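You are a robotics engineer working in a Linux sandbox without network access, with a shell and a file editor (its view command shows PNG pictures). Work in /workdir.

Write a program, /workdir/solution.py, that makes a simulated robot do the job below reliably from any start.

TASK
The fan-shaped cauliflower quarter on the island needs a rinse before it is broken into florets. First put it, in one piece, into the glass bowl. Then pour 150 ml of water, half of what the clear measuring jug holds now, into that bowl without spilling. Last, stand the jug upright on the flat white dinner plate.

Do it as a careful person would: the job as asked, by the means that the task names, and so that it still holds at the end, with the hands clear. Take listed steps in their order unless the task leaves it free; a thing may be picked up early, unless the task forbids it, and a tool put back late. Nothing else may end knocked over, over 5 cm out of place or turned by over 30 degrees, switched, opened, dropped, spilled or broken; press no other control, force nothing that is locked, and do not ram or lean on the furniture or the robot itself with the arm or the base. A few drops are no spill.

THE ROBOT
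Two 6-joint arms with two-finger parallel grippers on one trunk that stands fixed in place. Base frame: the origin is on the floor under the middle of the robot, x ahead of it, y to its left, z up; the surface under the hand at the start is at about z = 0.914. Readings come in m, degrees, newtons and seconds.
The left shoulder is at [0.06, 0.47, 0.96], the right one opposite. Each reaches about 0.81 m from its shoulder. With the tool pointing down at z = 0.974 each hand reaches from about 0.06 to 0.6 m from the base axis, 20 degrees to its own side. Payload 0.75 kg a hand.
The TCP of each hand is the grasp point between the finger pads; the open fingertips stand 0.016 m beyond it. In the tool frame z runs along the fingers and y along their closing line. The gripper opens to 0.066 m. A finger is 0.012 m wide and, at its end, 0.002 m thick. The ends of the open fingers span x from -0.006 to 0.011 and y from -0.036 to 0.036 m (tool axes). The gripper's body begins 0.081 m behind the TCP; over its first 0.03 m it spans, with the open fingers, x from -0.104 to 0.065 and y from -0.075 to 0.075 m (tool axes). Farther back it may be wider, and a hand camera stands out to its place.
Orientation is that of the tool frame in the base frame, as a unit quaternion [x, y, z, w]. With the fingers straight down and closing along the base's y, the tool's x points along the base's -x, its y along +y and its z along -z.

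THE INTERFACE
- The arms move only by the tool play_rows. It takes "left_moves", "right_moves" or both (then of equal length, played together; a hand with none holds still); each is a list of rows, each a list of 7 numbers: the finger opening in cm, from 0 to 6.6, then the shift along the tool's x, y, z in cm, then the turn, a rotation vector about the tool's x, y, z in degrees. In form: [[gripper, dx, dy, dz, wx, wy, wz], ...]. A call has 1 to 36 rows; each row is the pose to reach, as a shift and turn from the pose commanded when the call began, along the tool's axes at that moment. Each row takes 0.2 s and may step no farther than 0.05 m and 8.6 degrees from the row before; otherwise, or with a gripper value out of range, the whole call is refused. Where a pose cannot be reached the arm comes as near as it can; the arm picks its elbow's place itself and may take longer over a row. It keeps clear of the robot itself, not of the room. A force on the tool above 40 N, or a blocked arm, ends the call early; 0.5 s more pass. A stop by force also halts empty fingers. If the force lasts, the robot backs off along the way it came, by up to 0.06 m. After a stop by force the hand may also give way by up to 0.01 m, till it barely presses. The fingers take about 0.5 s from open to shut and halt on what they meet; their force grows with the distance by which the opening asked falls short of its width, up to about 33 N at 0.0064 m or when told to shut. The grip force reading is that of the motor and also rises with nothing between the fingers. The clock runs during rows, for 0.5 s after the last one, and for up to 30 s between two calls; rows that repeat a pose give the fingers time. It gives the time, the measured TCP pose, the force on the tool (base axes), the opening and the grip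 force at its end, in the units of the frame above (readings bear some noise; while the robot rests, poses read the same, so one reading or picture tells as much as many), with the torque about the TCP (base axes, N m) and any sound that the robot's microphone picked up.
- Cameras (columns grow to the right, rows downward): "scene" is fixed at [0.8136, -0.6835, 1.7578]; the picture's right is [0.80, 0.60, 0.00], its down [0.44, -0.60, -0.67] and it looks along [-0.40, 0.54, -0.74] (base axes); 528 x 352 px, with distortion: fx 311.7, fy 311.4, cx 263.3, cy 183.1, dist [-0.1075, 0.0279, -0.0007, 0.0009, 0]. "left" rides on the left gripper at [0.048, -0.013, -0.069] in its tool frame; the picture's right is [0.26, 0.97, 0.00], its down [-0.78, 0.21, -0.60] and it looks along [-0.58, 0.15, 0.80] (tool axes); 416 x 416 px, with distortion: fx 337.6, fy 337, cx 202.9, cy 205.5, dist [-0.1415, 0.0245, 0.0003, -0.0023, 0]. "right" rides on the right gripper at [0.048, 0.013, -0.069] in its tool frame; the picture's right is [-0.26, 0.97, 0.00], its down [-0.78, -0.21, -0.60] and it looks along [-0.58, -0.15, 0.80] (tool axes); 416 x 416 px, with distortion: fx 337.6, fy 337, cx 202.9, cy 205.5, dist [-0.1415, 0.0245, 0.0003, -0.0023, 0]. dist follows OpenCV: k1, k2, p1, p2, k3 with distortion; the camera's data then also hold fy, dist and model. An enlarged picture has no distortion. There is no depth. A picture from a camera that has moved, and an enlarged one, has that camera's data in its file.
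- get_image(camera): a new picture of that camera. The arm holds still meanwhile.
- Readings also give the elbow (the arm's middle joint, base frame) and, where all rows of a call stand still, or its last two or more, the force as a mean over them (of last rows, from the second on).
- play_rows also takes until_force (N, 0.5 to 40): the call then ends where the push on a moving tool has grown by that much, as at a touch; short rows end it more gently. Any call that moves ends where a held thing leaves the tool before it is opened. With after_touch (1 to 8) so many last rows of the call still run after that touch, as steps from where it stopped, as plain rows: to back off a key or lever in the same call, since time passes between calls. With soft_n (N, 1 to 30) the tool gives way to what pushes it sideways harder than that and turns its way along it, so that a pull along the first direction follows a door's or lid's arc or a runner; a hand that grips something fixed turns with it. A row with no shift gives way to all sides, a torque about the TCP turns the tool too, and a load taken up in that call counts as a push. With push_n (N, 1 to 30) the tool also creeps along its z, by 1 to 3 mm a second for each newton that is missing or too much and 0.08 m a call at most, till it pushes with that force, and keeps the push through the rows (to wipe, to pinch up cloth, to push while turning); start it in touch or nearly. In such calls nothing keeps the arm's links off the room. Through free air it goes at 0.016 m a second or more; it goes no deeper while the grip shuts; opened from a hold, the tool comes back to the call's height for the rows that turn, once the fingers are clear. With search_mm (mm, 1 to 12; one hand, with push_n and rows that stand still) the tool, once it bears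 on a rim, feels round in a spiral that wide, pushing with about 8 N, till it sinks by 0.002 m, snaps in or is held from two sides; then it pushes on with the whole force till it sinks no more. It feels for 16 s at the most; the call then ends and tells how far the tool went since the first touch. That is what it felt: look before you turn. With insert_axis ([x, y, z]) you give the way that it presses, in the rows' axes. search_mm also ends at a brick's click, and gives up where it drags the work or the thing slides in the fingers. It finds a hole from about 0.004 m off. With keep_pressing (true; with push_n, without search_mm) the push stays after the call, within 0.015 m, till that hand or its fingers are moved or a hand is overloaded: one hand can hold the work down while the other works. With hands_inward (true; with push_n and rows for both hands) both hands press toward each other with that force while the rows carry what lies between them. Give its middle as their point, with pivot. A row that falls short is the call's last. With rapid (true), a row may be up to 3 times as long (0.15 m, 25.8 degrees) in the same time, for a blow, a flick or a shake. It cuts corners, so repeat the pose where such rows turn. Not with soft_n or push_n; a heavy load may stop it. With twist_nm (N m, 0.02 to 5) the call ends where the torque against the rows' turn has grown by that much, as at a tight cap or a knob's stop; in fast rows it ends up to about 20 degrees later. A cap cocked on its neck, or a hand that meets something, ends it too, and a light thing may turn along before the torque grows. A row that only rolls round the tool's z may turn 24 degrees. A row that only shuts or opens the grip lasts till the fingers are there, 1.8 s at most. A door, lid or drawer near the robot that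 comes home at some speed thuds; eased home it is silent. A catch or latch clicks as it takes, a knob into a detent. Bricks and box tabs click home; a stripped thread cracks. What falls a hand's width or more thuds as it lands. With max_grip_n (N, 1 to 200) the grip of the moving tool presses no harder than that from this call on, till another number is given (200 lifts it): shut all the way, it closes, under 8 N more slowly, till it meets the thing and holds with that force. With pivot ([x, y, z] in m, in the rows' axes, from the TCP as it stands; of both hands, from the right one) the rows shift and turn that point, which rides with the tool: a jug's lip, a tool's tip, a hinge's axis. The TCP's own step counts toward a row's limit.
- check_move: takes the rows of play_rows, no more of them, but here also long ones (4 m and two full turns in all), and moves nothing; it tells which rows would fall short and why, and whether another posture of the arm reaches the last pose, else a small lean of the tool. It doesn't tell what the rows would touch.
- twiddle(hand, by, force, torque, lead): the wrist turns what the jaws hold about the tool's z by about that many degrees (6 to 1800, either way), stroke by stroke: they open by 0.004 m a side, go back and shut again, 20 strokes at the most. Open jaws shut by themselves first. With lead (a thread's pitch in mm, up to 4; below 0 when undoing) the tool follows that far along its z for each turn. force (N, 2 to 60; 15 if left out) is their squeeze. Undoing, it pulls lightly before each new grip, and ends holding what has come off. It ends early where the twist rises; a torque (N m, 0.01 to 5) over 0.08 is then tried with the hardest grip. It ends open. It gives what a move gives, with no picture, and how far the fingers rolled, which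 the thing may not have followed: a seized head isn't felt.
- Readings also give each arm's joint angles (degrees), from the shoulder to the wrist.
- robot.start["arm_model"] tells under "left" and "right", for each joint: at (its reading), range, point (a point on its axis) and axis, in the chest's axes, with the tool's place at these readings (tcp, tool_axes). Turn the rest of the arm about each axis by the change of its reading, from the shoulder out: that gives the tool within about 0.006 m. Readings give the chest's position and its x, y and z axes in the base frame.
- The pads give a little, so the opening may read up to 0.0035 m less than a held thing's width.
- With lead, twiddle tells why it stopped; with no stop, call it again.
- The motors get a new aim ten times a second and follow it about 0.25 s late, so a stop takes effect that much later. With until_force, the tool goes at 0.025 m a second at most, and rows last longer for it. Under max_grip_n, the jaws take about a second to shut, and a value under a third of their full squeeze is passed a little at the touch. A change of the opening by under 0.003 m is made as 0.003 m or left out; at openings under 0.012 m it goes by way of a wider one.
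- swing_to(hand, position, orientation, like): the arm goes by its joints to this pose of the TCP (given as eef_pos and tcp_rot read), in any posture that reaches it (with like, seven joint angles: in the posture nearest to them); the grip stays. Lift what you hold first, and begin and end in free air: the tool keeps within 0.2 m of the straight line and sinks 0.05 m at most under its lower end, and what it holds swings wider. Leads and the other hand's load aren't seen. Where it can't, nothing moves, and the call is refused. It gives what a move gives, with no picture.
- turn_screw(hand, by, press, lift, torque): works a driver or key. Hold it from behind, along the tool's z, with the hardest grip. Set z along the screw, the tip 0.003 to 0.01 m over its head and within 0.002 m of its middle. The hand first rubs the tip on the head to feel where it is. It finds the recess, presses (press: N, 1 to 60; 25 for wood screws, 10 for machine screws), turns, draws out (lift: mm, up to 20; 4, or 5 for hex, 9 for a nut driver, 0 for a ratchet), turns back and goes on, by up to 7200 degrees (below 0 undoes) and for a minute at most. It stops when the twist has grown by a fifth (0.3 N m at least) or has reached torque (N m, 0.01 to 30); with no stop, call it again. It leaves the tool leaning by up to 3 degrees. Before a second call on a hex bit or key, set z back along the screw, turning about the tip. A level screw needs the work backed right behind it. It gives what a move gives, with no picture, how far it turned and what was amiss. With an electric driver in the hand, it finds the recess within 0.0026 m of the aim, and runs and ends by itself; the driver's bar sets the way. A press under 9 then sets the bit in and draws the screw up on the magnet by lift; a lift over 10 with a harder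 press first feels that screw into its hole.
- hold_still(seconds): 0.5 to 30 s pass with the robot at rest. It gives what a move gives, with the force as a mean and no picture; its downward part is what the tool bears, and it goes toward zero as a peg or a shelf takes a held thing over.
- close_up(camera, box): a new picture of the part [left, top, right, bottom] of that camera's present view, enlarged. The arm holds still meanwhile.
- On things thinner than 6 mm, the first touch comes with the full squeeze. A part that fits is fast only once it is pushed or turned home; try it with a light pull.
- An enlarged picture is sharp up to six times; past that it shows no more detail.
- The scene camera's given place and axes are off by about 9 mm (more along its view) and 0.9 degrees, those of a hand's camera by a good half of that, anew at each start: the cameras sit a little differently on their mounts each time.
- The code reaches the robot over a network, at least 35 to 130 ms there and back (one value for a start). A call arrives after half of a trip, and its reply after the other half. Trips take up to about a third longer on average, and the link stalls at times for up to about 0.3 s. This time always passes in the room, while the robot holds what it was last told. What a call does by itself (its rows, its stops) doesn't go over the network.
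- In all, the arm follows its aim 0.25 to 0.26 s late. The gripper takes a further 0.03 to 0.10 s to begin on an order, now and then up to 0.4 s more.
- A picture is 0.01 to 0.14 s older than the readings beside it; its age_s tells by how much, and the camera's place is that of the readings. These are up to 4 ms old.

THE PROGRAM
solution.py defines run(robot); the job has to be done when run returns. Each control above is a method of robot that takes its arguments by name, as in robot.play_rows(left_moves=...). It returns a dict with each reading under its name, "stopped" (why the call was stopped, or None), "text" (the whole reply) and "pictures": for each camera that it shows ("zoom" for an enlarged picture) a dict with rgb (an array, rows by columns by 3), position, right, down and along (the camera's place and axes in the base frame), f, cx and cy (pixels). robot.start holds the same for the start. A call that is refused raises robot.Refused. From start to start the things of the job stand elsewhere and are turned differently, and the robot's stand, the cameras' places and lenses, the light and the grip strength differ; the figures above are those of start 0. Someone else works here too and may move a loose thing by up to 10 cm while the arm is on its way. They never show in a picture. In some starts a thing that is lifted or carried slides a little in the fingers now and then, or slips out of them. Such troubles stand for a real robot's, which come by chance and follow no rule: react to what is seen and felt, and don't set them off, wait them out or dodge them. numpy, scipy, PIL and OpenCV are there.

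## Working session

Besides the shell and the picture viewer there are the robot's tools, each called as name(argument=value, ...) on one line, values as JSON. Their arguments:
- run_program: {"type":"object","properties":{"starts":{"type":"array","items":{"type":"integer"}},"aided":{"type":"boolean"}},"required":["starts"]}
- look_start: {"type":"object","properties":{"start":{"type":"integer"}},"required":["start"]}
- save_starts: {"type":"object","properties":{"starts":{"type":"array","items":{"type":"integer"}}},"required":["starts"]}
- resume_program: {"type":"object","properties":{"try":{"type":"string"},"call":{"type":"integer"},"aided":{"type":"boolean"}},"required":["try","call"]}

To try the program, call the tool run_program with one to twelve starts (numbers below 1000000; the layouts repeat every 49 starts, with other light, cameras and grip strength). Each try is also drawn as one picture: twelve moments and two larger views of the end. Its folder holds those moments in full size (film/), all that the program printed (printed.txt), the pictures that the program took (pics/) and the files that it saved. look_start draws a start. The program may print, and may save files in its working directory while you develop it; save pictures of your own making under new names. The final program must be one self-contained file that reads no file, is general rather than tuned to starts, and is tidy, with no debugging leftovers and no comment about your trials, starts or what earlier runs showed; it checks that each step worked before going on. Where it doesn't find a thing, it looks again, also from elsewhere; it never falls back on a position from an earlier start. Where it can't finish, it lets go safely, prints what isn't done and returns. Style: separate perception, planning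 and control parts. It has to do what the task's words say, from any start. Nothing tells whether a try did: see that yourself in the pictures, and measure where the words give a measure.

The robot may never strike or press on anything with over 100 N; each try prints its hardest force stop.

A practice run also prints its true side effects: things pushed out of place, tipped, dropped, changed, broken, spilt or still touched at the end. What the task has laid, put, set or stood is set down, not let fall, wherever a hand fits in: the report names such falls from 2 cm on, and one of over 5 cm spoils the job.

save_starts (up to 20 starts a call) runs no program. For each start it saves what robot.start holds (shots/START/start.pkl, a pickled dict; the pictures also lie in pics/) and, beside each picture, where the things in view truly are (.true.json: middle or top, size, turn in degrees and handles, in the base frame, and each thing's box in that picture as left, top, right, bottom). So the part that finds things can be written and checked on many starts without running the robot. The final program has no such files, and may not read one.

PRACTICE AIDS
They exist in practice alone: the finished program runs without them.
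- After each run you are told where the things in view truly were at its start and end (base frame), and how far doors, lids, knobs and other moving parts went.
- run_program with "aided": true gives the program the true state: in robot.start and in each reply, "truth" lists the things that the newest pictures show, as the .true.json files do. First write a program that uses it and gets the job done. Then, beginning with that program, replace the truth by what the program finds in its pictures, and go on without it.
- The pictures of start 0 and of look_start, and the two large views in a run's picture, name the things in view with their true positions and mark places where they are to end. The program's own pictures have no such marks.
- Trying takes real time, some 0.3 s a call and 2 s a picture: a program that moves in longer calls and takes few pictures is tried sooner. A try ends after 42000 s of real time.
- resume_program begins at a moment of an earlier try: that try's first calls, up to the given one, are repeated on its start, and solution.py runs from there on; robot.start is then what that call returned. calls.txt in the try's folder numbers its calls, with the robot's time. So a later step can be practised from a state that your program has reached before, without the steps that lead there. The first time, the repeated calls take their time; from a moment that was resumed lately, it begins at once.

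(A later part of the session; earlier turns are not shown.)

```bash
cd /workdir && cat src/f_arm.py src/h_control.py
```

```text
# ----------------------------------------------------------------------------
# Planning: reach and clearance
# ----------------------------------------------------------------------------


class Arm:
    """Closed-form kinematics of one arm, and the room that it takes up."""

    UPPER, FOREARM, HAND = np.hypot(0.3, 0.06), 0.3, 0.2
    CRANK = np.arctan2(0.06, 0.3)
    # With less reach to spare than this, a loaded arm may read its own friction as a great force.
    EASY_SPARE = 0.12
    # Balls (x, y, z, radius) that cover the gripper, in the tool frame.
    BALLS = np.array([(0, 0.025, 0, 0.012), (0, -0.025, 0, 0.012), (0, 0.032, -0.035, 0.018),
                      (0, -0.032, -0.035, 0.018), (0, 0.042, -0.07, 0.025), (0, -0.042, -0.07, 0.025),
                      (0, 0.045, -0.098, 0.032), (0, -0.045, -0.098, 0.032), (0.043, 0, -0.085, 0.022),
                      (-0.075, 0, -0.1, 0.032), (0, 0, -0.115, 0.042), (0, 0, -0.16, 0.04),
                      (0, 0, -0.2, 0.04)])

    def __init__(self, side, start):
        model = start["arm_model"][side]
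        self.side = side
        self.shoulder = np.add(start["chest position"], model["point"][1])
        self.signs = np.array([-1, 1, 1, -1, 1, -1] if side == "left" else [1] * 6)
        self.low, self.high = np.delete(np.array(model["range"], float), 2, axis=0).T

    def solve(self, poses):
        """For each pose: the joint angles (wrist bent forward), the elbow and the reach to spare."""
        poses = np.asarray(poses)
        wrist = poses[:, :3, 3] - self.HAND * poses[:, :3, 2] - self.shoulder
        span = np.linalg.norm(wrist, axis=1)
        spare = self.UPPER + self.FOREARM - span
        span = np.clip(span, 0.05, self.UPPER + self.FOREARM - 1e-5)
        swivel = np.arctan2(wrist[:, 1], wrist[:, 0])
        lean = (np.arctan2(np.hypot(wrist[:, 0], wrist[:, 1]), wrist[:, 2])
                - np.arccos((self.UPPER ** 2 + span ** 2 - self.FOREARM ** 2) / (2 * self.UPPER * span)))
        bend = np.arccos((span ** 2 - self.UPPER ** 2 - self.FOREARM ** 2) / (2 * self.UPPER * self.FOREARM))
        forearm = Rotation.from_euler("ZY", np.column_stack([swivel, lean + bend])).as_matrix()
        M = forearm.transpose(0, 2, 1) @ poses[:, :3, :3]
        joints = np.column_stack([swivel, lean - self.CRANK, bend + self.CRANK,
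                                  np.arctan2(M[:, 1, 2], M[:, 0, 2]), np.arccos(np.clip(M[:, 2, 2], -1, 1)),
                                  np.arctan2(M[:, 2, 1], -M[:, 2, 0])])
        elbow = self.shoulder + self.UPPER * (np.sin(lean)[:, None] * heading(np.degrees(swivel))
                                              + np.cos(lean)[:, None] * Z)
        return np.degrees(joints) * self.signs, elbow, spare

    def tool_poses(self, joints):
        swivel, lean, bend, *wrist = np.radians(np.asarray(joints) * self.signs).T
        upper, forearm = (Rotation.from_euler("ZY", np.column_stack([swivel, a]))
                          for a in (lean + self.CRANK, lean + bend))
        turns = (forearm * Rotation.from_euler("ZYZ", np.column_stack(wrist))).as_matrix()
        places = (self.shoulder + upper.apply(Z * self.UPPER) + forearm.apply(Z * self.FOREARM)
                  + turns[:, :, 2] * self.HAND)
        return [pose(R, p) for R, p in zip(turns, places)]

    def postures(self, poses):
        """The two ways in which the wrist can follow the poses, as joint angles."""
        joints = self.solve(poses)[0]
        for way in (joints, joints * (1, 1, 1, 1, -1, 1) + (0, 0, 0, 180, 0, 180)):
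            way = way.copy()
            way[0] = wrap(way[0])
            yield np.unwrap(way, period=360, axis=0)

    def way(self, poses, now):
        """The joint angles along the poses for an arm that begins near the angles now."""
        return min(self.postures(poses), key=lambda way: np.abs(way[0] - now).sum())

    def strain(self, poses, now=None, loaded=False):
        """How awkward a path is (inf if it cannot be followed), and the posture to begin it in."""
        spare = self.solve(poses)[2].min()
        cost = 3 * penalty(spare, 0.012, self.EASY_SPARE) if loaded else penalty(spare, 0.008, 0.06)
        ways = list(self.postures(poses)) if now is None else [self.way(poses, now)]
        costs = [penalty(np.minimum(way - self.low, self.high - way).min(), 5, 30)
                 + 0.3 * penalty(np.abs(way[:, 4]).min(), -1, 15)
                 + 0.1 * np.abs(way[:, 3]).max() / 180 for way in ways]
        return cost + min(costs), ways[int(np.argmin(costs))][0]

    def balls(self, poses):
        """Balls that cover the gripper and the forearm at each pose."""
        poses = np.asarray(poses)
        hand = placed_balls(poses, self.BALLS)
        wrist, elbow = hand[:, -1:], np.insert(self.solve(poses)[1], 3, 0.04, axis=1)[:, None]
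        return np.concatenate([hand, wrist + (elbow - wrist) * np.linspace(0.2, 1, 5)[:, None]], axis=1)


def penalty(room, least, ample):
    """0 with ample room, rising to 1 with the least room, inf below that."""
    return np.inf if room < least else max(0.0, (ample - room) / (ample - least)) ** 2


def placed_balls(poses, balls):
    poses = np.asarray(poses)
    centres = balls[:, :3] @ poses[:, :3, :3].transpose(0, 2, 1) + poses[:, None, :3, 3]
    return np.concatenate([centres, np.broadcast_to(balls[:, 3:], centres.shape[:2] + (1,))], axis=2)


def clearance(balls, things):
    """The least gap between the balls and the things ({kind: pose}), each taken as a cone on the table."""
    x, y, z, radius = np.reshape(balls, (-1, 4)).T[:, :, None]
    cx, cy, foot, top, height = np.array([(*T[:2, 3], *kind.SOLID) for kind, T in things.items()]).T
    beside = np.hypot(x - cx, y - cy) - foot - (top - foot) * np.clip((z - TABLE) / height, 0, 1)
    above = z - TABLE - height
    outside = np.hypot(np.maximum(beside, 0), np.maximum(above, 0))
    return float(np.min(outside + np.minimum(np.maximum(beside, above), 0) - radius))


def separation(balls, others):
    a, b = np.reshape(balls, (-1, 1, 4)), np.reshape(others, (1, -1, 4))
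    return float(np.min(np.linalg.norm(a[..., :3] - b[..., :3], axis=2) - a[..., 3] - b[..., 3]))


def without(things, kind):
    return {k: T for k, T in things.items() if k is not kind}


def tool_cost(arm, poses, things, now=None, loaded=False):
    """The cost of taking the tool along the poses (inf if it cannot be done), and the posture to begin in."""
    cost, posture = arm.strain(poses, now, loaded)
    if np.isfinite(cost):
        cost += penalty(clearance(arm.balls(poses), things), 0.012, 0.045)
    return cost, posture


def free_route(arm, start, now, goal, posture, things, other_arm):
    """Legs through free air to a goal in a given posture: (pose, None) goes straight, (pose, joints) swings."""
    def raised(T, by):
        return shifted(T, by * (Z - 0.4 * unit((T[:3, 3] - arm.shoulder) * (1, 1, 0))))

    def room(poses):
        balls = arm.balls(poses)
        return min(clearance(balls, things), separation(balls, other_arm) - 0.02,
                   np.min(balls[..., 2] - balls[..., 3]) - TABLE)

    def straight(poses, joints):
        path = through(poses, 0.02, 5)
        way = arm.way(path, joints)
        followed = (arm.solve(path)[2].min() > 0.002 and np.all((way > arm.low) & (way < arm.high))
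                    and np.abs(np.diff(way, axis=0)).max() < 30)
        return way[-1], room(path) if followed else -np.inf

    leaving, arriving = (min(0.035, room([T]) - 0.005) for T in (start, goal))
    end, free = straight([start, goal], now)
    if free > min(leaving, arriving) and np.abs(end - posture).max() < 30 and gap(start, goal)[0] < 0.15:
        return [(goal, None)]
    for up, down in sorted(itertools.product(np.arange(0, 0.25, 0.04), repeat=2), key=sum):
        A, B = raised(start, up), raised(goal, down)
        (first, out), (last, back) = straight([start, A], now), straight([goal, B], posture)
        if out > leaving and back > arriving and room(arm.tool_poses(np.linspace(first, last, 30))) > 0.045:
            return [(A, None)] * bool(up) + [(B, last)] + [(goal, None)] * bool(down)
    return None


def viewpoints(arm, camera, point, distance, things, other_arm, clutter=(), like=None):
    """Tool poses, with postures, from which the hand's camera has a clear view of the point; best first.

    Views along which the clutter lies are avoided, and postures near the one to be like are favoured.
    """
    options, outward = [], bearing(point - arm.shoulder)
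    for aside, pitch, far in itertools.product(range(-90, 91, 15), (65, 75, 85), (1.0, 1.25, 1.6)):
        T = aimed(outward + aside, pitch, np.zeros(3))
        eye = T @ camera @ pose(rotation(X * 7))
        T = shifted(T, point - eye[:3, 3] - distance * far * eye[:3, 2])
        cost, posture = arm.strain([T], like)
        balls = arm.balls([T])
        sight = np.insert(point - np.outer(np.linspace(0.02, distance * far, 12), eye[:3, 2]), 3, 0, axis=1)
        cost += (penalty(clearance(balls, things), 0.035, 0.07) + penalty(separation(balls, other_arm), 0.07, 0.14)
                 + 2 * penalty(separation(sight, other_arm), -0.05, 0.07) + 0.5 * (far - 1))
        cost += 0.02 * abs(pitch - 75) + (0.1 * abs(aside) / 75 if like is None else
                                          0.01 * abs(wrap(outward + aside - bearing(arm.tool_poses([like])[0][:3, 2]))))
        for place in clutter:
            cost += 0.5 * abs(unit((place - point) * (1, 1, 0)) @ unit(eye[:3, 2] * (1, 1, 0))) ** 2
        if np.isfinite(cost):
            options.append((cost, T, posture))
    return [option[1:] for option in sorted(options, key=lambda option: option[0])]


# ----------------------------------------------------------------------------
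# Control: the hands
# ----------------------------------------------------------------------------


class Setback(Exception):
    """A step did not work out; it may be tried again."""


class Halt(Setback):
    """The robot ended a move early."""


class Link:
    """The robot's controls and its newest readings."""

    def __init__(self, robot):
        self.robot, self.readings = robot, dict(robot.start)

    def call(self, control, **arguments):
        try:
            reply = getattr(self.robot, control)(**arguments)
        except self.robot.Refused as refusal:
            raise Setback(f"{control} was refused: {refusal}") from refusal
        self.readings.update(reply)
        return reply


class Hand:
    """One arm. Its joints are soft and stick, so each is aimed past its goal by as much as it was seen to trail."""

    WIDE = 0.066
    # Degrees by which each joint trails as its angle falls and as it rises, with the wrist half a metre out.
    TRAIL = np.array([(-0.2, -2.2, -0.85, -0.4, -0.35, -0.3), (0.2, 0.0, 0.05, 0.3, 0.15, 0.3)])
    LIFTING = np.array([False, True, True, False, False, False])
    JUG_TRAIL = np.array([(0, -2.0, -0.5, 0, 0, 0), (0, -1.0, -0.35, 0, 0, 0)])

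    def __init__(self, link, side):
        self.link, self.side, self.arm = link, side, Arm(side, link.readings)
        self.opening = self.WIDE
        self.home, self.home_posture = self.pose, self.joints
        self.goal = self.aim = self.pose
        self.trail, self.rising = self.TRAIL, np.zeros(6, bool)
        self.track, self.unloaded = [], None

    def reading(self, name):
        return self.link.readings[f"{self.side}_{name}"]

    @property
    def pose(self):
        return pose(Rotation.from_quat(self.reading("tcp_rot")).as_matrix(), self.reading("eef_pos"))

    @property
    def joints(self):
        return np.delete(self.reading("joint angles"), 2)

    @property
    def width(self):
        return self.reading("gripper_width")

    @property
    def loaded(self):
        return self.unloaded is not None

    @property
    def parked(self):
        return gap(self.goal, self.home)[0] < 0.02

    def balls(self):
        return self.arm.balls([self.pose])[0]

    def check(self, reply):
        if reply["stopped"]:
            self.goal = self.aim = self.pose
            raise Halt(reply["stopped"])

    def play(self, aims, **options):
        for first in range(0, len(aims), 36):
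            batch = aims[first:first + 36]
            steps = [inverse(self.aim) @ T for T in batch]
            rows = [[100 * self.opening, *(100 * T[:3, 3]).tolist(), *rotvec(T).tolist()] for T in steps]
            reply = self.link.call("play_rows", **{f"{self.side}_moves": rows}, **options)
            self.aim = batch[-1]
            self.check(reply)

    def leverage(self, T):
        """How much more each joint trails at this pose: the shoulder's share grows with the reach."""
        wrist = backed(T, Arm.HAND)[:3, 3]
        return np.array([1, max(level_distance(wrist, self.arm.shoulder), 0.2) / 0.5, 1, 1, 1, 1])

    def aims(self, path, careful):
        """What to command so that the tool passes through the path.

        When a stretched arm lifts one of shoulder and elbow and lowers the other, their friction reads
        as a great force on the tool. There they move in turn.
        """
        passed, *way = self.arm.way([self.pose] + path, self.joints)
        aims = []
        for T, joints, spare in zip(path, way, self.arm.solve(path)[2]):
            moves, lifted = np.abs(joints - passed) > 0.06, np.minimum(joints, passed)
            self.rising, passed = np.where(moves, joints > passed, self.rising), np.where(moves, joints, passed)
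            stages = [(joints, self.rising)]
            if self.rising[1] != self.rising[2] and spare < 0.5 * careful:
                stages = [(np.where(self.LIFTING, stage, joints), np.where(self.LIFTING, lowering, self.rising))
                          for stage, lowering in ((lifted, False), (lifted, False), (joints, True), (joints, True))]
            for stage, self.rising in stages:
                aims.append(stage + np.choose(self.rising, self.trail) * self.leverage(T))
        return through([self.aim] + self.arm.tool_poses(aims), 0.048, 8.4)[1:]

    def paced(self, path, careful):
        """The path in shorter steps where the arm is stretched."""
        steps = np.interp(self.arm.solve(path)[2] / careful, (0.55, 0.8, 1), (0.003, 0.007, 0.03))
        return [T for A, B, step in zip([self.goal] + path, path, steps) for T in between(A, B, step, 8.0)]

    def follow(self, poses, step=0.03, turn=6.0, rest=1):
        """Move through the poses, by step metres and turn degrees a row, and stay for rest rows.

        Where a stretched arm is halted by its own friction, it goes on with more care.
        """
        path = through([self.goal] + poses, step, turn)[1:]
        for halts in range(4):
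            careful = Arm.EASY_SPARE * (2.0 if halts else 1.0 if self.loaded else 0.5)
            path = self.paced(path, careful)
            aims, self.goal = self.aims(path, careful), poses[-1]
            try:
                self.play(aims + aims[-1:] * rest)
                return self.track.extend(path)
            except Halt as halt:
                passed = int(np.argmin([np.dot(gap(T, self.pose), (1, 0.002)) for T in path]))
                self.track.extend(path[:passed])
                path = path[passed:]
                if halts == 3 or "force" not in str(halt) or self.arm.solve([self.pose])[2][0] > Arm.EASY_SPARE:
                    raise

    def load(self, trail):
        """Begin to carry something under which the joints trail by this much more."""
        self.track, self.unloaded, self.trail = [self.goal], self.trail, self.trail + trail

    def unload(self):
        if self.loaded:
            self.trail, self.unloaded = self.unloaded, None

    def learn(self):
        """Note how far the joints stayed behind in the last move, which has to have ended in free air."""
        reached, wanted = self.arm.way([self.pose, self.goal], self.joints)
        behind = wanted - reached
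        behind[[3, 5]] -= (behind[[3, 5]] - behind[[3, 5]].mean()) * max(0, 1 - abs(wanted[4]) / 20)
        seen = np.clip(np.choose(self.rising, self.trail) + behind / self.leverage(self.goal), -7, 7)
        self.trail = np.array([np.where(self.rising, np.minimum(self.trail[0], seen), seen),
                               np.where(self.rising, seen, np.maximum(self.trail[1], seen))])

    def trim(self, rounds=3, tolerance=0.0015):
        """After a move in free air, correct the aim until the tool is at its goal."""
        for _ in range(rounds):
            self.learn()
            distance, angle = gap(self.pose, self.goal)
            if distance < tolerance and angle < 600 * tolerance:
                return
            self.follow([self.goal])

    def reach(self, T, step=0.015, tolerance=0.0015):
        self.follow([T], step, 5)
        self.trim(tolerance=tolerance)

    def swing(self, T, posture):
        reply = self.link.call("swing_to", hand=self.side, position=T[:3, 3].tolist(),
                               orientation=Rotation.from_matrix(T[:3, :3]).as_quat().tolist(),
                               like=np.insert(posture, 2, 0).tolist())
        self.goal = self.aim = T
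        self.check(reply)

    def fingers(self, opening, rows=4, **options):
        self.opening = opening
        self.play([self.aim] * rows, **options)

    def shut(self, force, rows=8):
        self.fingers(0.0, rows, max_grip_n=force)
```

```bash
cd /workdir && cat src/i_workspace.py
```

```text
# ----------------------------------------------------------------------------
# Control: looking around and moving among the things
# ----------------------------------------------------------------------------


Sighting = collections.namedtuple("Sighting", "score pose view")


class Workspace:
    """The hands, the cameras, and where the things were last seen."""

    MIDDLE, EXTENT = np.array([0.5, 0.0, TABLE]), (0.3, 0.62)
    SURE, ENOUGH = 0.5, 0.33

    def __init__(self, robot):
        self.link = Link(robot)
        self.hands = {side: Hand(self.link, side) for side in ("left", "right")}
        self.cameras = Cameras(self.link, self.hands)
        self.things, self.table = {}, None
        self.level = Jug.level(2 * PORTION)

    @property
    def holder(self):
        return next((hand for hand in self.hands.values() if hand.loaded), None)

    def other(self, hand):
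        return self.hands["left" if hand.side == "right" else "right"]

    def travel(self, hand, T, posture):
        """Take an empty hand through free air, moving the other aside if it is in the way."""
        other = self.other(hand)
        legs = free_route(hand.arm, hand.pose, hand.joints, T, posture, self.things, other.balls())
        if legs is None and T is not hand.home and other is not self.holder and not other.parked:
            self.park(other)
            return self.travel(hand, T, posture)
        if legs is None:
            raise Setback(f"the {hand.side} hand has no free way")
        for goal, joints in legs:
            if joints is None:
                hand.follow([goal], rest=0)
            else:
                hand.swing(goal, joints)

    def park(self, hand):
        if not hand.parked:
            self.travel(hand, hand.home, hand.home_posture)

    def stand_off(self, hand, point, distance, busy=None, choice=0, **wishes):
        """Aim a hand's camera at the point, clear of the balls that the other arm takes up."""
        busy = self.other(hand).balls() if busy is None else busy
        options = viewpoints(hand.arm, self.cameras.on_tool[hand.side], point, distance, self.things, busy, **wishes)
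        for _ in range(choice):
            options = [o for o in options if gap(o[0], options[0][0])[0] > 0.15]
        if not options:
            raise Setback(f"the {hand.side} camera has no clear view")
        self.travel(hand, *options[0])
        hand.follow([options[0][0]], rest=2)

    def outline(self, kind):
        return Jug.filled(self.level) if kind is Jug else kind.outline

    def fit(self, kind, view, guess, reach):
        """The agreement and pose of a resting thing within reach of a guess."""
        if kind is Jug:
            return fit_jug(view, self.outline(Jug), guess, reach)
        if kind is Quarter:
            return fit_quarter(view, guess, reach)
        return fit_around(view, kind.outline, [guess], reach)

    def candidates(self, kind, view):
        """Likely places of a thing anywhere in a picture, leaving out those that other things take up."""
        guesses, shape = kind.search(self.MIDDLE + X * 0.3 * (kind is Block), self.level)
        found = scan(view, shape, guesses, self.EXTENT, 0.008 if kind is Quarter else 0.005, 12)
        return [T for _, T in found if self.has_room(kind, T)]

    def has_room(self, kind, T):
        return all(level_distance(T[:3, 3], U[:3, 3]) > 0.7 * (kind.SOLID[0] + other.SOLID[0])
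                   for other, U in without(self.things, kind).items() if {kind, other} != {Jug, Plate})

    def enlarged(self, camera, kind, T):
        return self.cameras.view(camera, kind.middle(T), kind.SIZE + 0.04)

    def search(self, camera, kind):
        """Fits of a thing at the likely places in a camera's picture."""
        for place in self.candidates(kind, self.cameras.view(camera))[:3]:
            guess = pose(self.things.get(kind, np.eye(4))[:3, :3], place[:3, 3])
            yield self.fit(kind, self.enlarged(camera, kind, guess), guess, 0.035)

    def scene_fits(self, kind):
        if kind in self.things:
            yield self.fit(kind, self.enlarged("scene", kind, self.things[kind]), self.things[kind], 0.035)
        yield from self.search("scene", kind)

    def all_fits(self, kind):
        """Fits of a thing, from the quickest look to the most thorough."""
        yield from self.scene_fits(kind)
        for hand in self.hands.values():
            if hand is not self.holder:
                side = np.sign(hand.arm.shoulder[1])
                point = self.things[kind][:3, 3] if kind in self.things else self.MIDDLE + Y * side * 0.15
                self.stand_off(hand, point, 0.45)
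                yield from self.search(hand.side, kind)
                self.park(hand)
        yield from self.search("scene", kind)

    def note(self, kind, fits, enough):
        """Note a thing's place from the first sure fit or else the best one; False if none is good enough."""
        best = (0.0, None)
        for fit in fits:
            best = max(best, fit, key=lambda f: f[0])
            if best[0] > self.SURE:
                break
        if best[0] >= enough:
            self.things[kind] = kind.resting(best[1])
        return best[0] >= enough

    def recheck(self, kind):
        """Note where a resting thing is now, if the scene camera can tell."""
        self.note(kind, self.scene_fits(kind), self.ENOUGH + 0.1)

    def locate(self, kind):
        """Find a resting thing anew, and note where it is."""
        if not self.note(kind, self.all_fits(kind), self.ENOUGH):
            raise Setback(f"the {kind.__name__.lower()} is nowhere to be seen")
        return self.things[kind]

    def survey(self):
        for kind in (Bowl, Plate, Quarter, Jug):
            self.locate(kind)
        view = self.cameras.view("scene")
        for guess in self.candidates(Block, view)[:1]:
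            self.things[Block] = Block.resting(fit_near(view, Block.outline, guess, 3)[1])
        self.table = table_outline(view, np.array([T[:2, 3] for T in self.things.values()]))

    def register(self, kind, T):
        """Shift what the scene camera sees so that it agrees with a hand that sees the thing at T."""
        known = self.things[kind]
        score, seen = fit_around(self.enlarged("scene", kind, known), self.outline(kind), [known], 0.02)
        shift = (T - seen)[:3, 3] * (1, 1, 0)
        if score > self.ENOUGH + 0.1 and np.linalg.norm(shift) < 0.06:
            self.cameras.scene_shift += shift
            self.things = {k: shifted(U, shift) for k, U in self.things.items()}
            self.table = np.float32(self.table + shift[:2])
        self.things[kind] = kind.resting(T)

    def watch(self, worker, point, busy=None, **wishes):
        """Aim the other hand's camera at a point that the working hand comes to, if it can be done."""
        try:
            self.stand_off(self.other(worker), point, 0.42, busy, **wishes)
        except Setback:
            self.park(self.other(worker))

    def compare(self, camera, kind, expected, reference):
        """One camera's Sighting of the held thing, placed by what it sees of a resting reference thing."""
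        known = self.things[reference]
        if not all(self.cameras.faces(camera, p) for p in (kind.middle(expected), reference.middle(known))):
            return Sighting(0.0, None, None)
        score, base = fit_around(self.enlarged(camera, reference, known), reference.outline, [known], 0.05)
        if score < self.ENOUGH:
            return Sighting(0.0, None, None)
        view = self.enlarged(camera, kind, expected)
        view.pose = pose(place=known[:3, 3]) @ inverse(upright_turn(base)) @ pose(place=-base[:3, 3]) @ view.pose
        view.doubt = (0.0, 0.3)
        held = fit_around(view, kind.outline, [expected], 0.045, rise=0.02, lean=6.0, spin=6.0)
        return Sighting(min(score + 0.1, held[0]), held[1], view)

    def relate(self, kind, expected, reference, looks):
        """A Sighting of the held thing among the resting ones.

        Each look is "scene", "hand" for the other hand where it is, or the number of a viewpoint for that hand.
        """
        self.recheck(reference)
        best = Sighting(0.0, None, None)
        for look in looks:
            if isinstance(look, int):
                self.watch(self.holder, kind.middle(expected), choice=look)
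            camera = "scene" if look == "scene" else self.other(self.holder).side
            best = max(best, self.compare(camera, kind, expected, reference), key=lambda s: s.score)
            if best.score > self.ENOUGH + 0.1:
                break
        if best.score < self.ENOUGH:
            raise Setback(f"the {kind.__name__.lower()} is not to be seen in the hand")
        return best
```

```bash
cd /workdir && cat src/j_job.py
```

```text
# ----------------------------------------------------------------------------
# Control: the job
# ----------------------------------------------------------------------------


class Job:
    """A part of the task, done in steps; after a setback, what is held goes back and the step begins anew."""

    TRIES = 12

    def __init__(self, space):
        self.space = space
        self.hand = None
        self.setbacks = collections.Counter()

    def complete(self):
        for left in reversed(range(self.TRIES)):
            try:
                if self.done():
                    return True
                if left:
                    self.step()
            except Setback as setback:
                print(f"Setback: {setback}.")
                if not self.recover():
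                    break
        return False

    def recover(self):
        """Bring both hands home, empty; False if what is held could not be put down."""
        hand = self.hand
        if hand is not None:
            self.setbacks[self.method()] += 1
            for _ in range(3):
                if hand.loaded and self.holding():
                    with contextlib.suppress(Setback):
                        way, hand.track = hand.track[::-1], hand.track[:1]
                        hand.follow(way, step=0.012, rest=3)
                        hand.unload()
                    hand.track = way[::-1][:1 + int(np.argmin([gap(T, hand.pose)[0] for T in way[::-1]]))]
            if hand.loaded and self.holding():
                return False
            with contextlib.suppress(Setback):
                self.let_go()
        self.hand = None
        for hand in self.space.hands.values():
            with contextlib.suppress(Setback):
                hand.fingers(Hand.WIDE, 2)
                self.space.park(hand)
        return True

    def withdraw(self, opening, away):
        """Open the working hand this far, take it to a pose clear of the thing, and bring both hands home."""
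        hand = self.hand
        hand.fingers(opening, 5)
        hand.unload()
        hand.follow([away], step=0.01)
        hand.fingers(Hand.WIDE, 2)
        self.hand = None
        for free in (hand, self.space.other(hand)):
            self.space.park(free)


class QuarterJob(Job):
    """Putting the quarter into the bowl in one piece."""

    RELEASE_HEIGHT = 0.007

    def done(self):
        space = self.space
        bowl = space.locate(Bowl)
        centre = bowl[:3, 3] + Z * 0.055
        inside = paleness(space.cameras.view("scene", centre, 0.17), centre, 0.04) > 0.6
        if inside:
            space.things.pop(Quarter, None)
        return inside

    def method(self):
        return self.hand

    def holding(self):
        return self.hand.width > Pinch.WIDTHS[0] - 0.008

    def let_go(self):
        self.withdraw(Hand.WIDE, backed(self.hand.goal, 0.08))

    def step(self):
        Q = self.space.locate(Quarter)
        if Quarter.propped(Q):
            self.move_into_bowl(Q)
        else:
            self.prop_up(Q)

    def choose_hand(self, Q, method):
        """The hand, its pose on the quarter and its posture that suit the method best."""
        options = []
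        for hand, (price, tool) in itertools.product(self.space.hands.values(), method.tools()):
            path = [Q @ tool @ pose(place=look) for look in method.LOOKS] + [Q @ tool]
            cost, posture = tool_cost(hand.arm, path, without(self.space.things, Quarter))
            if method is Pinch and np.isfinite(cost):
                cost += way_into_bowl(hand.arm, posture, Q, tool, self.space.things)[0]
            options.append((cost + price + 0.5 * self.setbacks[hand], hand, tool, posture))
        cost, *choice = min(options, key=lambda option: option[0])
        if not np.isfinite(cost):
            raise Setback("no hand can get at the quarter's narrow end")
        return choice

    def approach(self, hand, Q, tool, posture, looks):
        """Bring the open hand up to the quarter in stages, with a new look at each; gives the quarter's pose."""
        space = self.space
        space.travel(hand, Q @ tool @ pose(place=looks[0]), posture)
        self.hand = hand
        for stage, look in enumerate(looks):
            hand.reach(Q @ tool @ pose(place=look), tolerance=0.005)
            score, Q = fit_around(space.cameras.view(hand.side), Quarter.outline, spins(Q, (0, -10, 10)),
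                                  0.02 if stage else 0.04, lean=4.0)
            if score < space.ENOUGH:
                raise Setback("the quarter is not where it was")
            if stage == 0:
                space.register(Quarter, Q)
            if not np.isfinite(hand.arm.strain([Q @ tool], hand.joints)[0]):
                raise Setback("the quarter is out of reach")
        return Q

    def prop_up(self, Q):
        hand, tool, posture = self.choose_hand(Q, Cradle)
        Q = self.approach(hand, Q, tool, posture, Cradle.LOOKS)
        path, away = Cradle.path(Q)
        hand.opening = Cradle.OPENING
        hand.reach(backed(path[0], 0.012))
        hand.follow(path, step=0.006, rest=2)
        hand.trim(tolerance=0.004)
        self.space.things[Quarter] = Quarter.resting(Q @ pose(Quarter.PROPPED, Cradle.ROLLS_BY))
        self.withdraw(Cradle.OPENING, away)

    def pinch(self, hand, Q, tool, posture):
        Q = self.approach(hand, Q, tool, posture, Pinch.LOOKS)
        hand.opening = Pinch.OPENING
        hand.follow([backed(Q @ tool, 0.003)], step=0.006, rest=0)
        hand.reach(Q @ tool)
        hand.shut(2.0)
        if not Pinch.WIDTHS[0] < hand.width < Pinch.WIDTHS[1]:
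            raise Setback("the fingers did not meet the quarter's narrow end")
        hand.shut(Pinch.FORCE, 5)
        return Q

    def move_into_bowl(self, Q):
        space = self.space
        hand, tool, posture = self.choose_hand(Q, Pinch)
        ends = [Q @ tool, in_bowl(Q, space.things[Bowl], 0.12) @ tool]
        space.watch(hand, space.things[Bowl][:3, 3] + Z * 0.1, hand.arm.balls(ends))
        Q = self.pinch(hand, Q, tool, posture)
        held = inverse(Q) @ hand.goal
        space.recheck(Bowl)
        cost, way = way_into_bowl(hand.arm, hand.joints, Q, held, space.things)
        if not np.isfinite(cost):
            raise Setback("there is no way from the quarter to the bowl")
        hand.load(0.0)
        hand.follow([way[1] @ held], step=0.004, rest=0)
        hand.follow([way[2] @ held], step=0.008)
        hand.trim(1)
        hand.follow([way[3] @ held], step=0.015, turn=4)
        hand.trim()
        for above in (0.03, self.RELEASE_HEIGHT):
            self.lower(held, above)
        del space.things[Quarter]
        self.let_go()

    def lower(self, held, above):
        """Centre the held quarter over the bowl, then lower it to this height above its resting place."""
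        space, hand = self.space, self.hand
        for _ in range(3):
            if not self.holding():
                raise Setback("the quarter slipped out")
            Q = space.relate(Quarter, hand.pose @ inverse(held), Bowl, ("hand", "scene", 1)).pose
            shift = (in_bowl(Q, space.things[Bowl], above) - Q)[:3, 3]
            hand.reach(shifted(hand.pose, shift * (1, 1, 0)), 0.008)
            if np.linalg.norm(shift[:2]) < 0.02:
                return hand.reach(shifted(hand.goal, Z * shift[2]), 0.006)
        raise Setback("the quarter does not come over the bowl")


class JugJob(Job):
    """Pouring the portion into the bowl and standing the jug on the plate.

    For a jug at J the hand reads J @ held, shifted by offset.
    """

    def __init__(self, space):
        super().__init__(space)
        self.grips = list(Grip.every([hand.arm for hand in space.hands.values()]))
        self.dosing = None
        self.poured = False
        self.last_rest = self.grip = self.held = self.offset = None

    def done(self):
        if not self.poured:
            return False
        jug, plate = (self.space.locate(kind) for kind in (Jug, Plate))
        return level_distance(jug[:3, 3], plate[:3, 3]) < Plate.FLOOR_RADIUS - Jug.FOOT + 0.01

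    def method(self):
        return self.grip

    def holding(self):
        return self.hand.width > Grip.WIDTHS[0]

    def let_go(self):
        self.withdraw(self.grip.opening, self.grip.away(self.hand.goal, 0.075))

    def tool(self, J):
        return shifted(J @ self.held, self.offset)

    def jug(self, tool):
        return shifted(tool, -self.offset) @ inverse(self.held)

    def plan(self, grip=None, now=None):
        """The next Carry, in this grip and from this posture if they are given."""
        space = self.space
        prices = [g.price + 0.7 * self.setbacks[g] for g in self.grips]
        routes = JugRoutes(self.grips, prices, space.things, space.table, self.last_rest, space.cameras.scene[:3, 3])
        chain = routes.chain(not self.poured, grip, now)
        if chain is None:
            raise Setback("no way was found to move the jug")
        return chain[0]

    def step(self):
        space = self.space
        for kind in (Bowl, Plate, Jug):
            self.last_rest = space.locate(kind)
        carry = self.take(self.plan())
        if not carry.grip.carries:
            return self.turn(carry)
        self.lift()
        while carry.side is not None:
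            self.carry(carry.path[1:])
            self.pour(carry.side)
            space.things[Jug] = self.jug(self.hand.goal)
            space.recheck(Plate)
            carry = self.plan(self.grip, self.hand.joints)
        self.carry(carry.path[1:-1])
        self.set_down(carry.path[-1])

    def inspect(self, hand, carry):
        """Look at the jug with the hand that is to take it; gives its pose as that hand has to take it.

        The jug is known to stand upright, so its seeming lean and turn are the error of the wrist's readings.
        """
        space = self.space
        known = space.things[Jug]
        space.stand_off(hand, apply(known, (0.045, 0, 0.08)), 0.27, like=carry.posture)
        view = space.cameras.view(hand.side)
        score, seen = fit_around(view, space.outline(Jug), spins(known, (0, -4, 4)), 0.05, spin=0.7)
        if score < space.ENOUGH + 0.1:
            raise Setback("the jug is not where it was")
        J, place = turned(seen, rotvec(known @ inverse(seen)), hand.pose[:3, 3]), carry.grip.tool[:3, 3]
        space.register(Jug, J)
        return shifted(seen, apply(J, place) - apply(seen, place))

    def close_in(self, J):
        """Look at the jug at about J from just before the hold; gives the tool's pose in the hold."""
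        space, hand, grip = self.space, self.hand, self.grip
        for distance in (0.075, 0.06):
            hand.reach(grip.away(J @ grip.tool, distance), tolerance=0.004)
            view = space.cameras.view(hand.side).halved()
            score, seen = nudge(view, space.outline(Jug), J, grip.tool[:3, 3], 0.025)
            if score > space.ENOUGH + 0.03:
                return seen @ grip.tool
        if grip.carries:
            raise Setback("the jug's handle is not to be seen")
        return J @ grip.tool

    def width_at(self, tool):
        """Shut the fingers with the tool at this pose; gives their opening."""
        hand = self.hand
        hand.fingers(self.grip.opening, 3)
        hand.reach(tool, 0.008)
        hand.shut(200.0 if self.grip.carries else 15.0)
        return hand.width

    def feel_for_handle(self, tool):
        """Reach ever farther until the handle is felt behind the pads; gives the pose that holds it between them."""
        for beyond in (0.011, 0.019, 0.027):
            width = self.width_at(self.grip.away(tool, -beyond))
            if Grip.WIDTHS[0] < width < Grip.WIDTHS[-1]:
                return self.grip.away(tool, np.interp(width, Grip.WIDTHS, Grip.TOO_DEEP) - beyond)
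            if not Grip.WIDTHS[0] < width < 0.014:
                break
        raise Setback("the fingers missed the handle")

    def take(self, carry):
        space, grip = self.space, carry.grip
        hand = space.hands[grip.arm.side]
        space.park(space.other(hand))
        J = self.inspect(hand, carry)
        self.last_rest = space.things[Jug]
        carry = self.plan(grip, carry.posture)
        ready = grip.away(J @ grip.tool, 0.085)
        space.travel(hand, ready, hand.arm.way([ready], carry.posture)[0])
        self.hand, self.grip = hand, grip
        tool = self.close_in(J)
        hand.opening = grip.opening
        hand.reach(grip.away(tool, 0.035))
        if grip.carries:
            tool = self.feel_for_handle(tool)
        if not (Grip.WIDTHS[-2] if grip.carries else -0.001) < self.width_at(tool) < 0.014:
            raise Setback("the fingers do not hold the jug well")
        self.offset = (tool - self.last_rest @ grip.tool)[:3, 3]
        self.held = inverse(self.last_rest) @ shifted(tool, -self.offset)
        return carry

    def turn(self, carry):
        self.hand.follow([self.tool(shifted(J, Z * 0.003)) for J in carry.path], step=0.008, turn=3, rest=2)
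        self.space.things[Jug] = carry.path[-1]
        self.let_go()

    def lift(self):
        self.held = inverse(Grip.DROOP) @ self.held
        self.hand.load(Hand.JUG_TRAIL)
        self.hand.follow([self.tool(shifted(self.last_rest, Z * 0.065))], step=0.007)
        self.hand.trim()

    def carry(self, path):
        self.hand.follow([self.tool(path[0])], step=0.012)
        self.hand.trim(1)
        self.hand.follow([self.tool(J) for J in path], step=0.014, turn=4, rest=2)
        self.hand.trim()

    def sight(self, reference):
        """See how the jug hangs in the hand and where it is from the reference thing.

        Its height is better known from the arm than from its size in the picture.
        """
        if not self.holding():
            raise Setback("the jug slipped out")
        tool = self.hand.pose
        expected = self.jug(tool)
        seen = self.space.relate(Jug, expected, reference, ("scene", 0, 1))
        middle = Jug.middle(seen.pose)
        ray = middle - seen.view.eye
        J = shifted(seen.pose, ray * (apply(expected, self.held[:3, 3]) - apply(seen.pose, self.held[:3, 3]))[2] / ray[2])
        self.offset = tool[:3, 3] - apply(J, self.held[:3, 3])
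        return seen, inverse(J) @ shifted(tool, -self.offset)

    def measure(self, seen):
        """The millilitres in the upright jug."""
        space = self.space
        score, level = water_level(seen.view, seen.pose, 0.009, space.level + (0.003 if self.dosing else 0.015))
        if score < space.SURE:
            raise Setback("the water's level is not to be seen")
        space.level = level
        return Jug.volume(level)

    def pour(self, side):
        for helping in range(8):
            seen, held = self.sight(Bowl)
            left = self.measure(seen)
            self.dosing = self.dosing or Dosing(left)
            if helping == 0 or gap(held, self.held)[1] > 8:
                self.held = held
                self.dosing.start_over()
            tilt = self.dosing.next_tilt(left)
            if tilt is None:
                self.poured, self.held = True, held
                return self.space.park(self.space.other(self.hand))
            side = self.best_side(side, tilt)
            self.tilt(side, tilt)
        raise Setback("the water does not come out")

    def best_side(self, side, tilt):
        """The side, near the given one, from which the jug as it is held pours most easily."""
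        space = self.space
        grip = Grip(self.grip.arm, self.held, True)
        things = {kind: shifted(T, self.offset) for kind, T in without(space.things, Jug).items()}

        def cost(other):
            jugs = pouring(grip.arm, things[Bowl], other, np.linspace(0, tilt + 2, 7))
            return 0.04 * abs(other - side) + grip.cost_to_pour(jugs, things, space.cameras.scene[:3, 3], self.hand.joints)

        best = min(side + np.arange(-30, 31, 5), key=cost)
        if not np.isfinite(cost(best)):
            raise Setback("the arm cannot tilt the jug here")
        return best

    def tilt(self, side, tilt):
        """Tilt the jug over the bowl, let it run out and right it again."""
        space, hand = self.space, self.hand

        def tools(angles):
            return [self.tool(J) for J in pouring(hand.arm, space.things[Bowl], side, angles)]

        hand.follow(tools([0]), step=0.01, turn=3, rest=0)
        upright = len(hand.track)
        hand.follow(tools(np.arange(3, 49, 3)))
        hand.trim()
        hand.follow(tools(np.linspace(48, tilt, 20)), rest=4)
        space.link.call("hold_still", seconds=4)
        hand.follow(tools([*np.arange(tilt, 0, -3), 0]), rest=4)
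        del hand.track[upright:]
        hand.trim()

    def set_down(self, J):
        space, hand = self.space, self.hand
        hand.reach(self.tool(shifted(J, Z * 0.05)), 0.008)
        if J[2, 3] > TABLE + Plate.FLOOR / 2:
            space.things[Jug] = J
            self.held = self.sight(Plate)[1]
            J = standing(space.things[Plate][:3, 3], yaw_of(self.jug(hand.pose)), J[2, 3])
            hand.reach(self.tool(shifted(J, Z * 0.05)), 0.008)
        hand.follow([self.tool(J)], step=0.005, rest=0)
        hand.unload()
        hand.follow([self.tool(shifted(J, -Z * 0.004) @ Grip.DROOP)], step=0.004, turn=1, rest=3)
        space.things[Jug] = Jug.resting(J)
        self.let_go()


def run(robot):
    space = Workspace(robot)
    try:
        space.survey()
    except Setback as setback:
        return print(f"Nothing is done: {setback}.")
    if not QuarterJob(space).complete():
        return print("Not done: the quarter is not in the bowl, no water is poured and the jug is not on the plate.")
    jug = JugJob(space)
    if not jug.complete():
        print("Not done: " + ("" if jug.poured else "the portion is not poured and ") + "the jug is not on the plate.")
```

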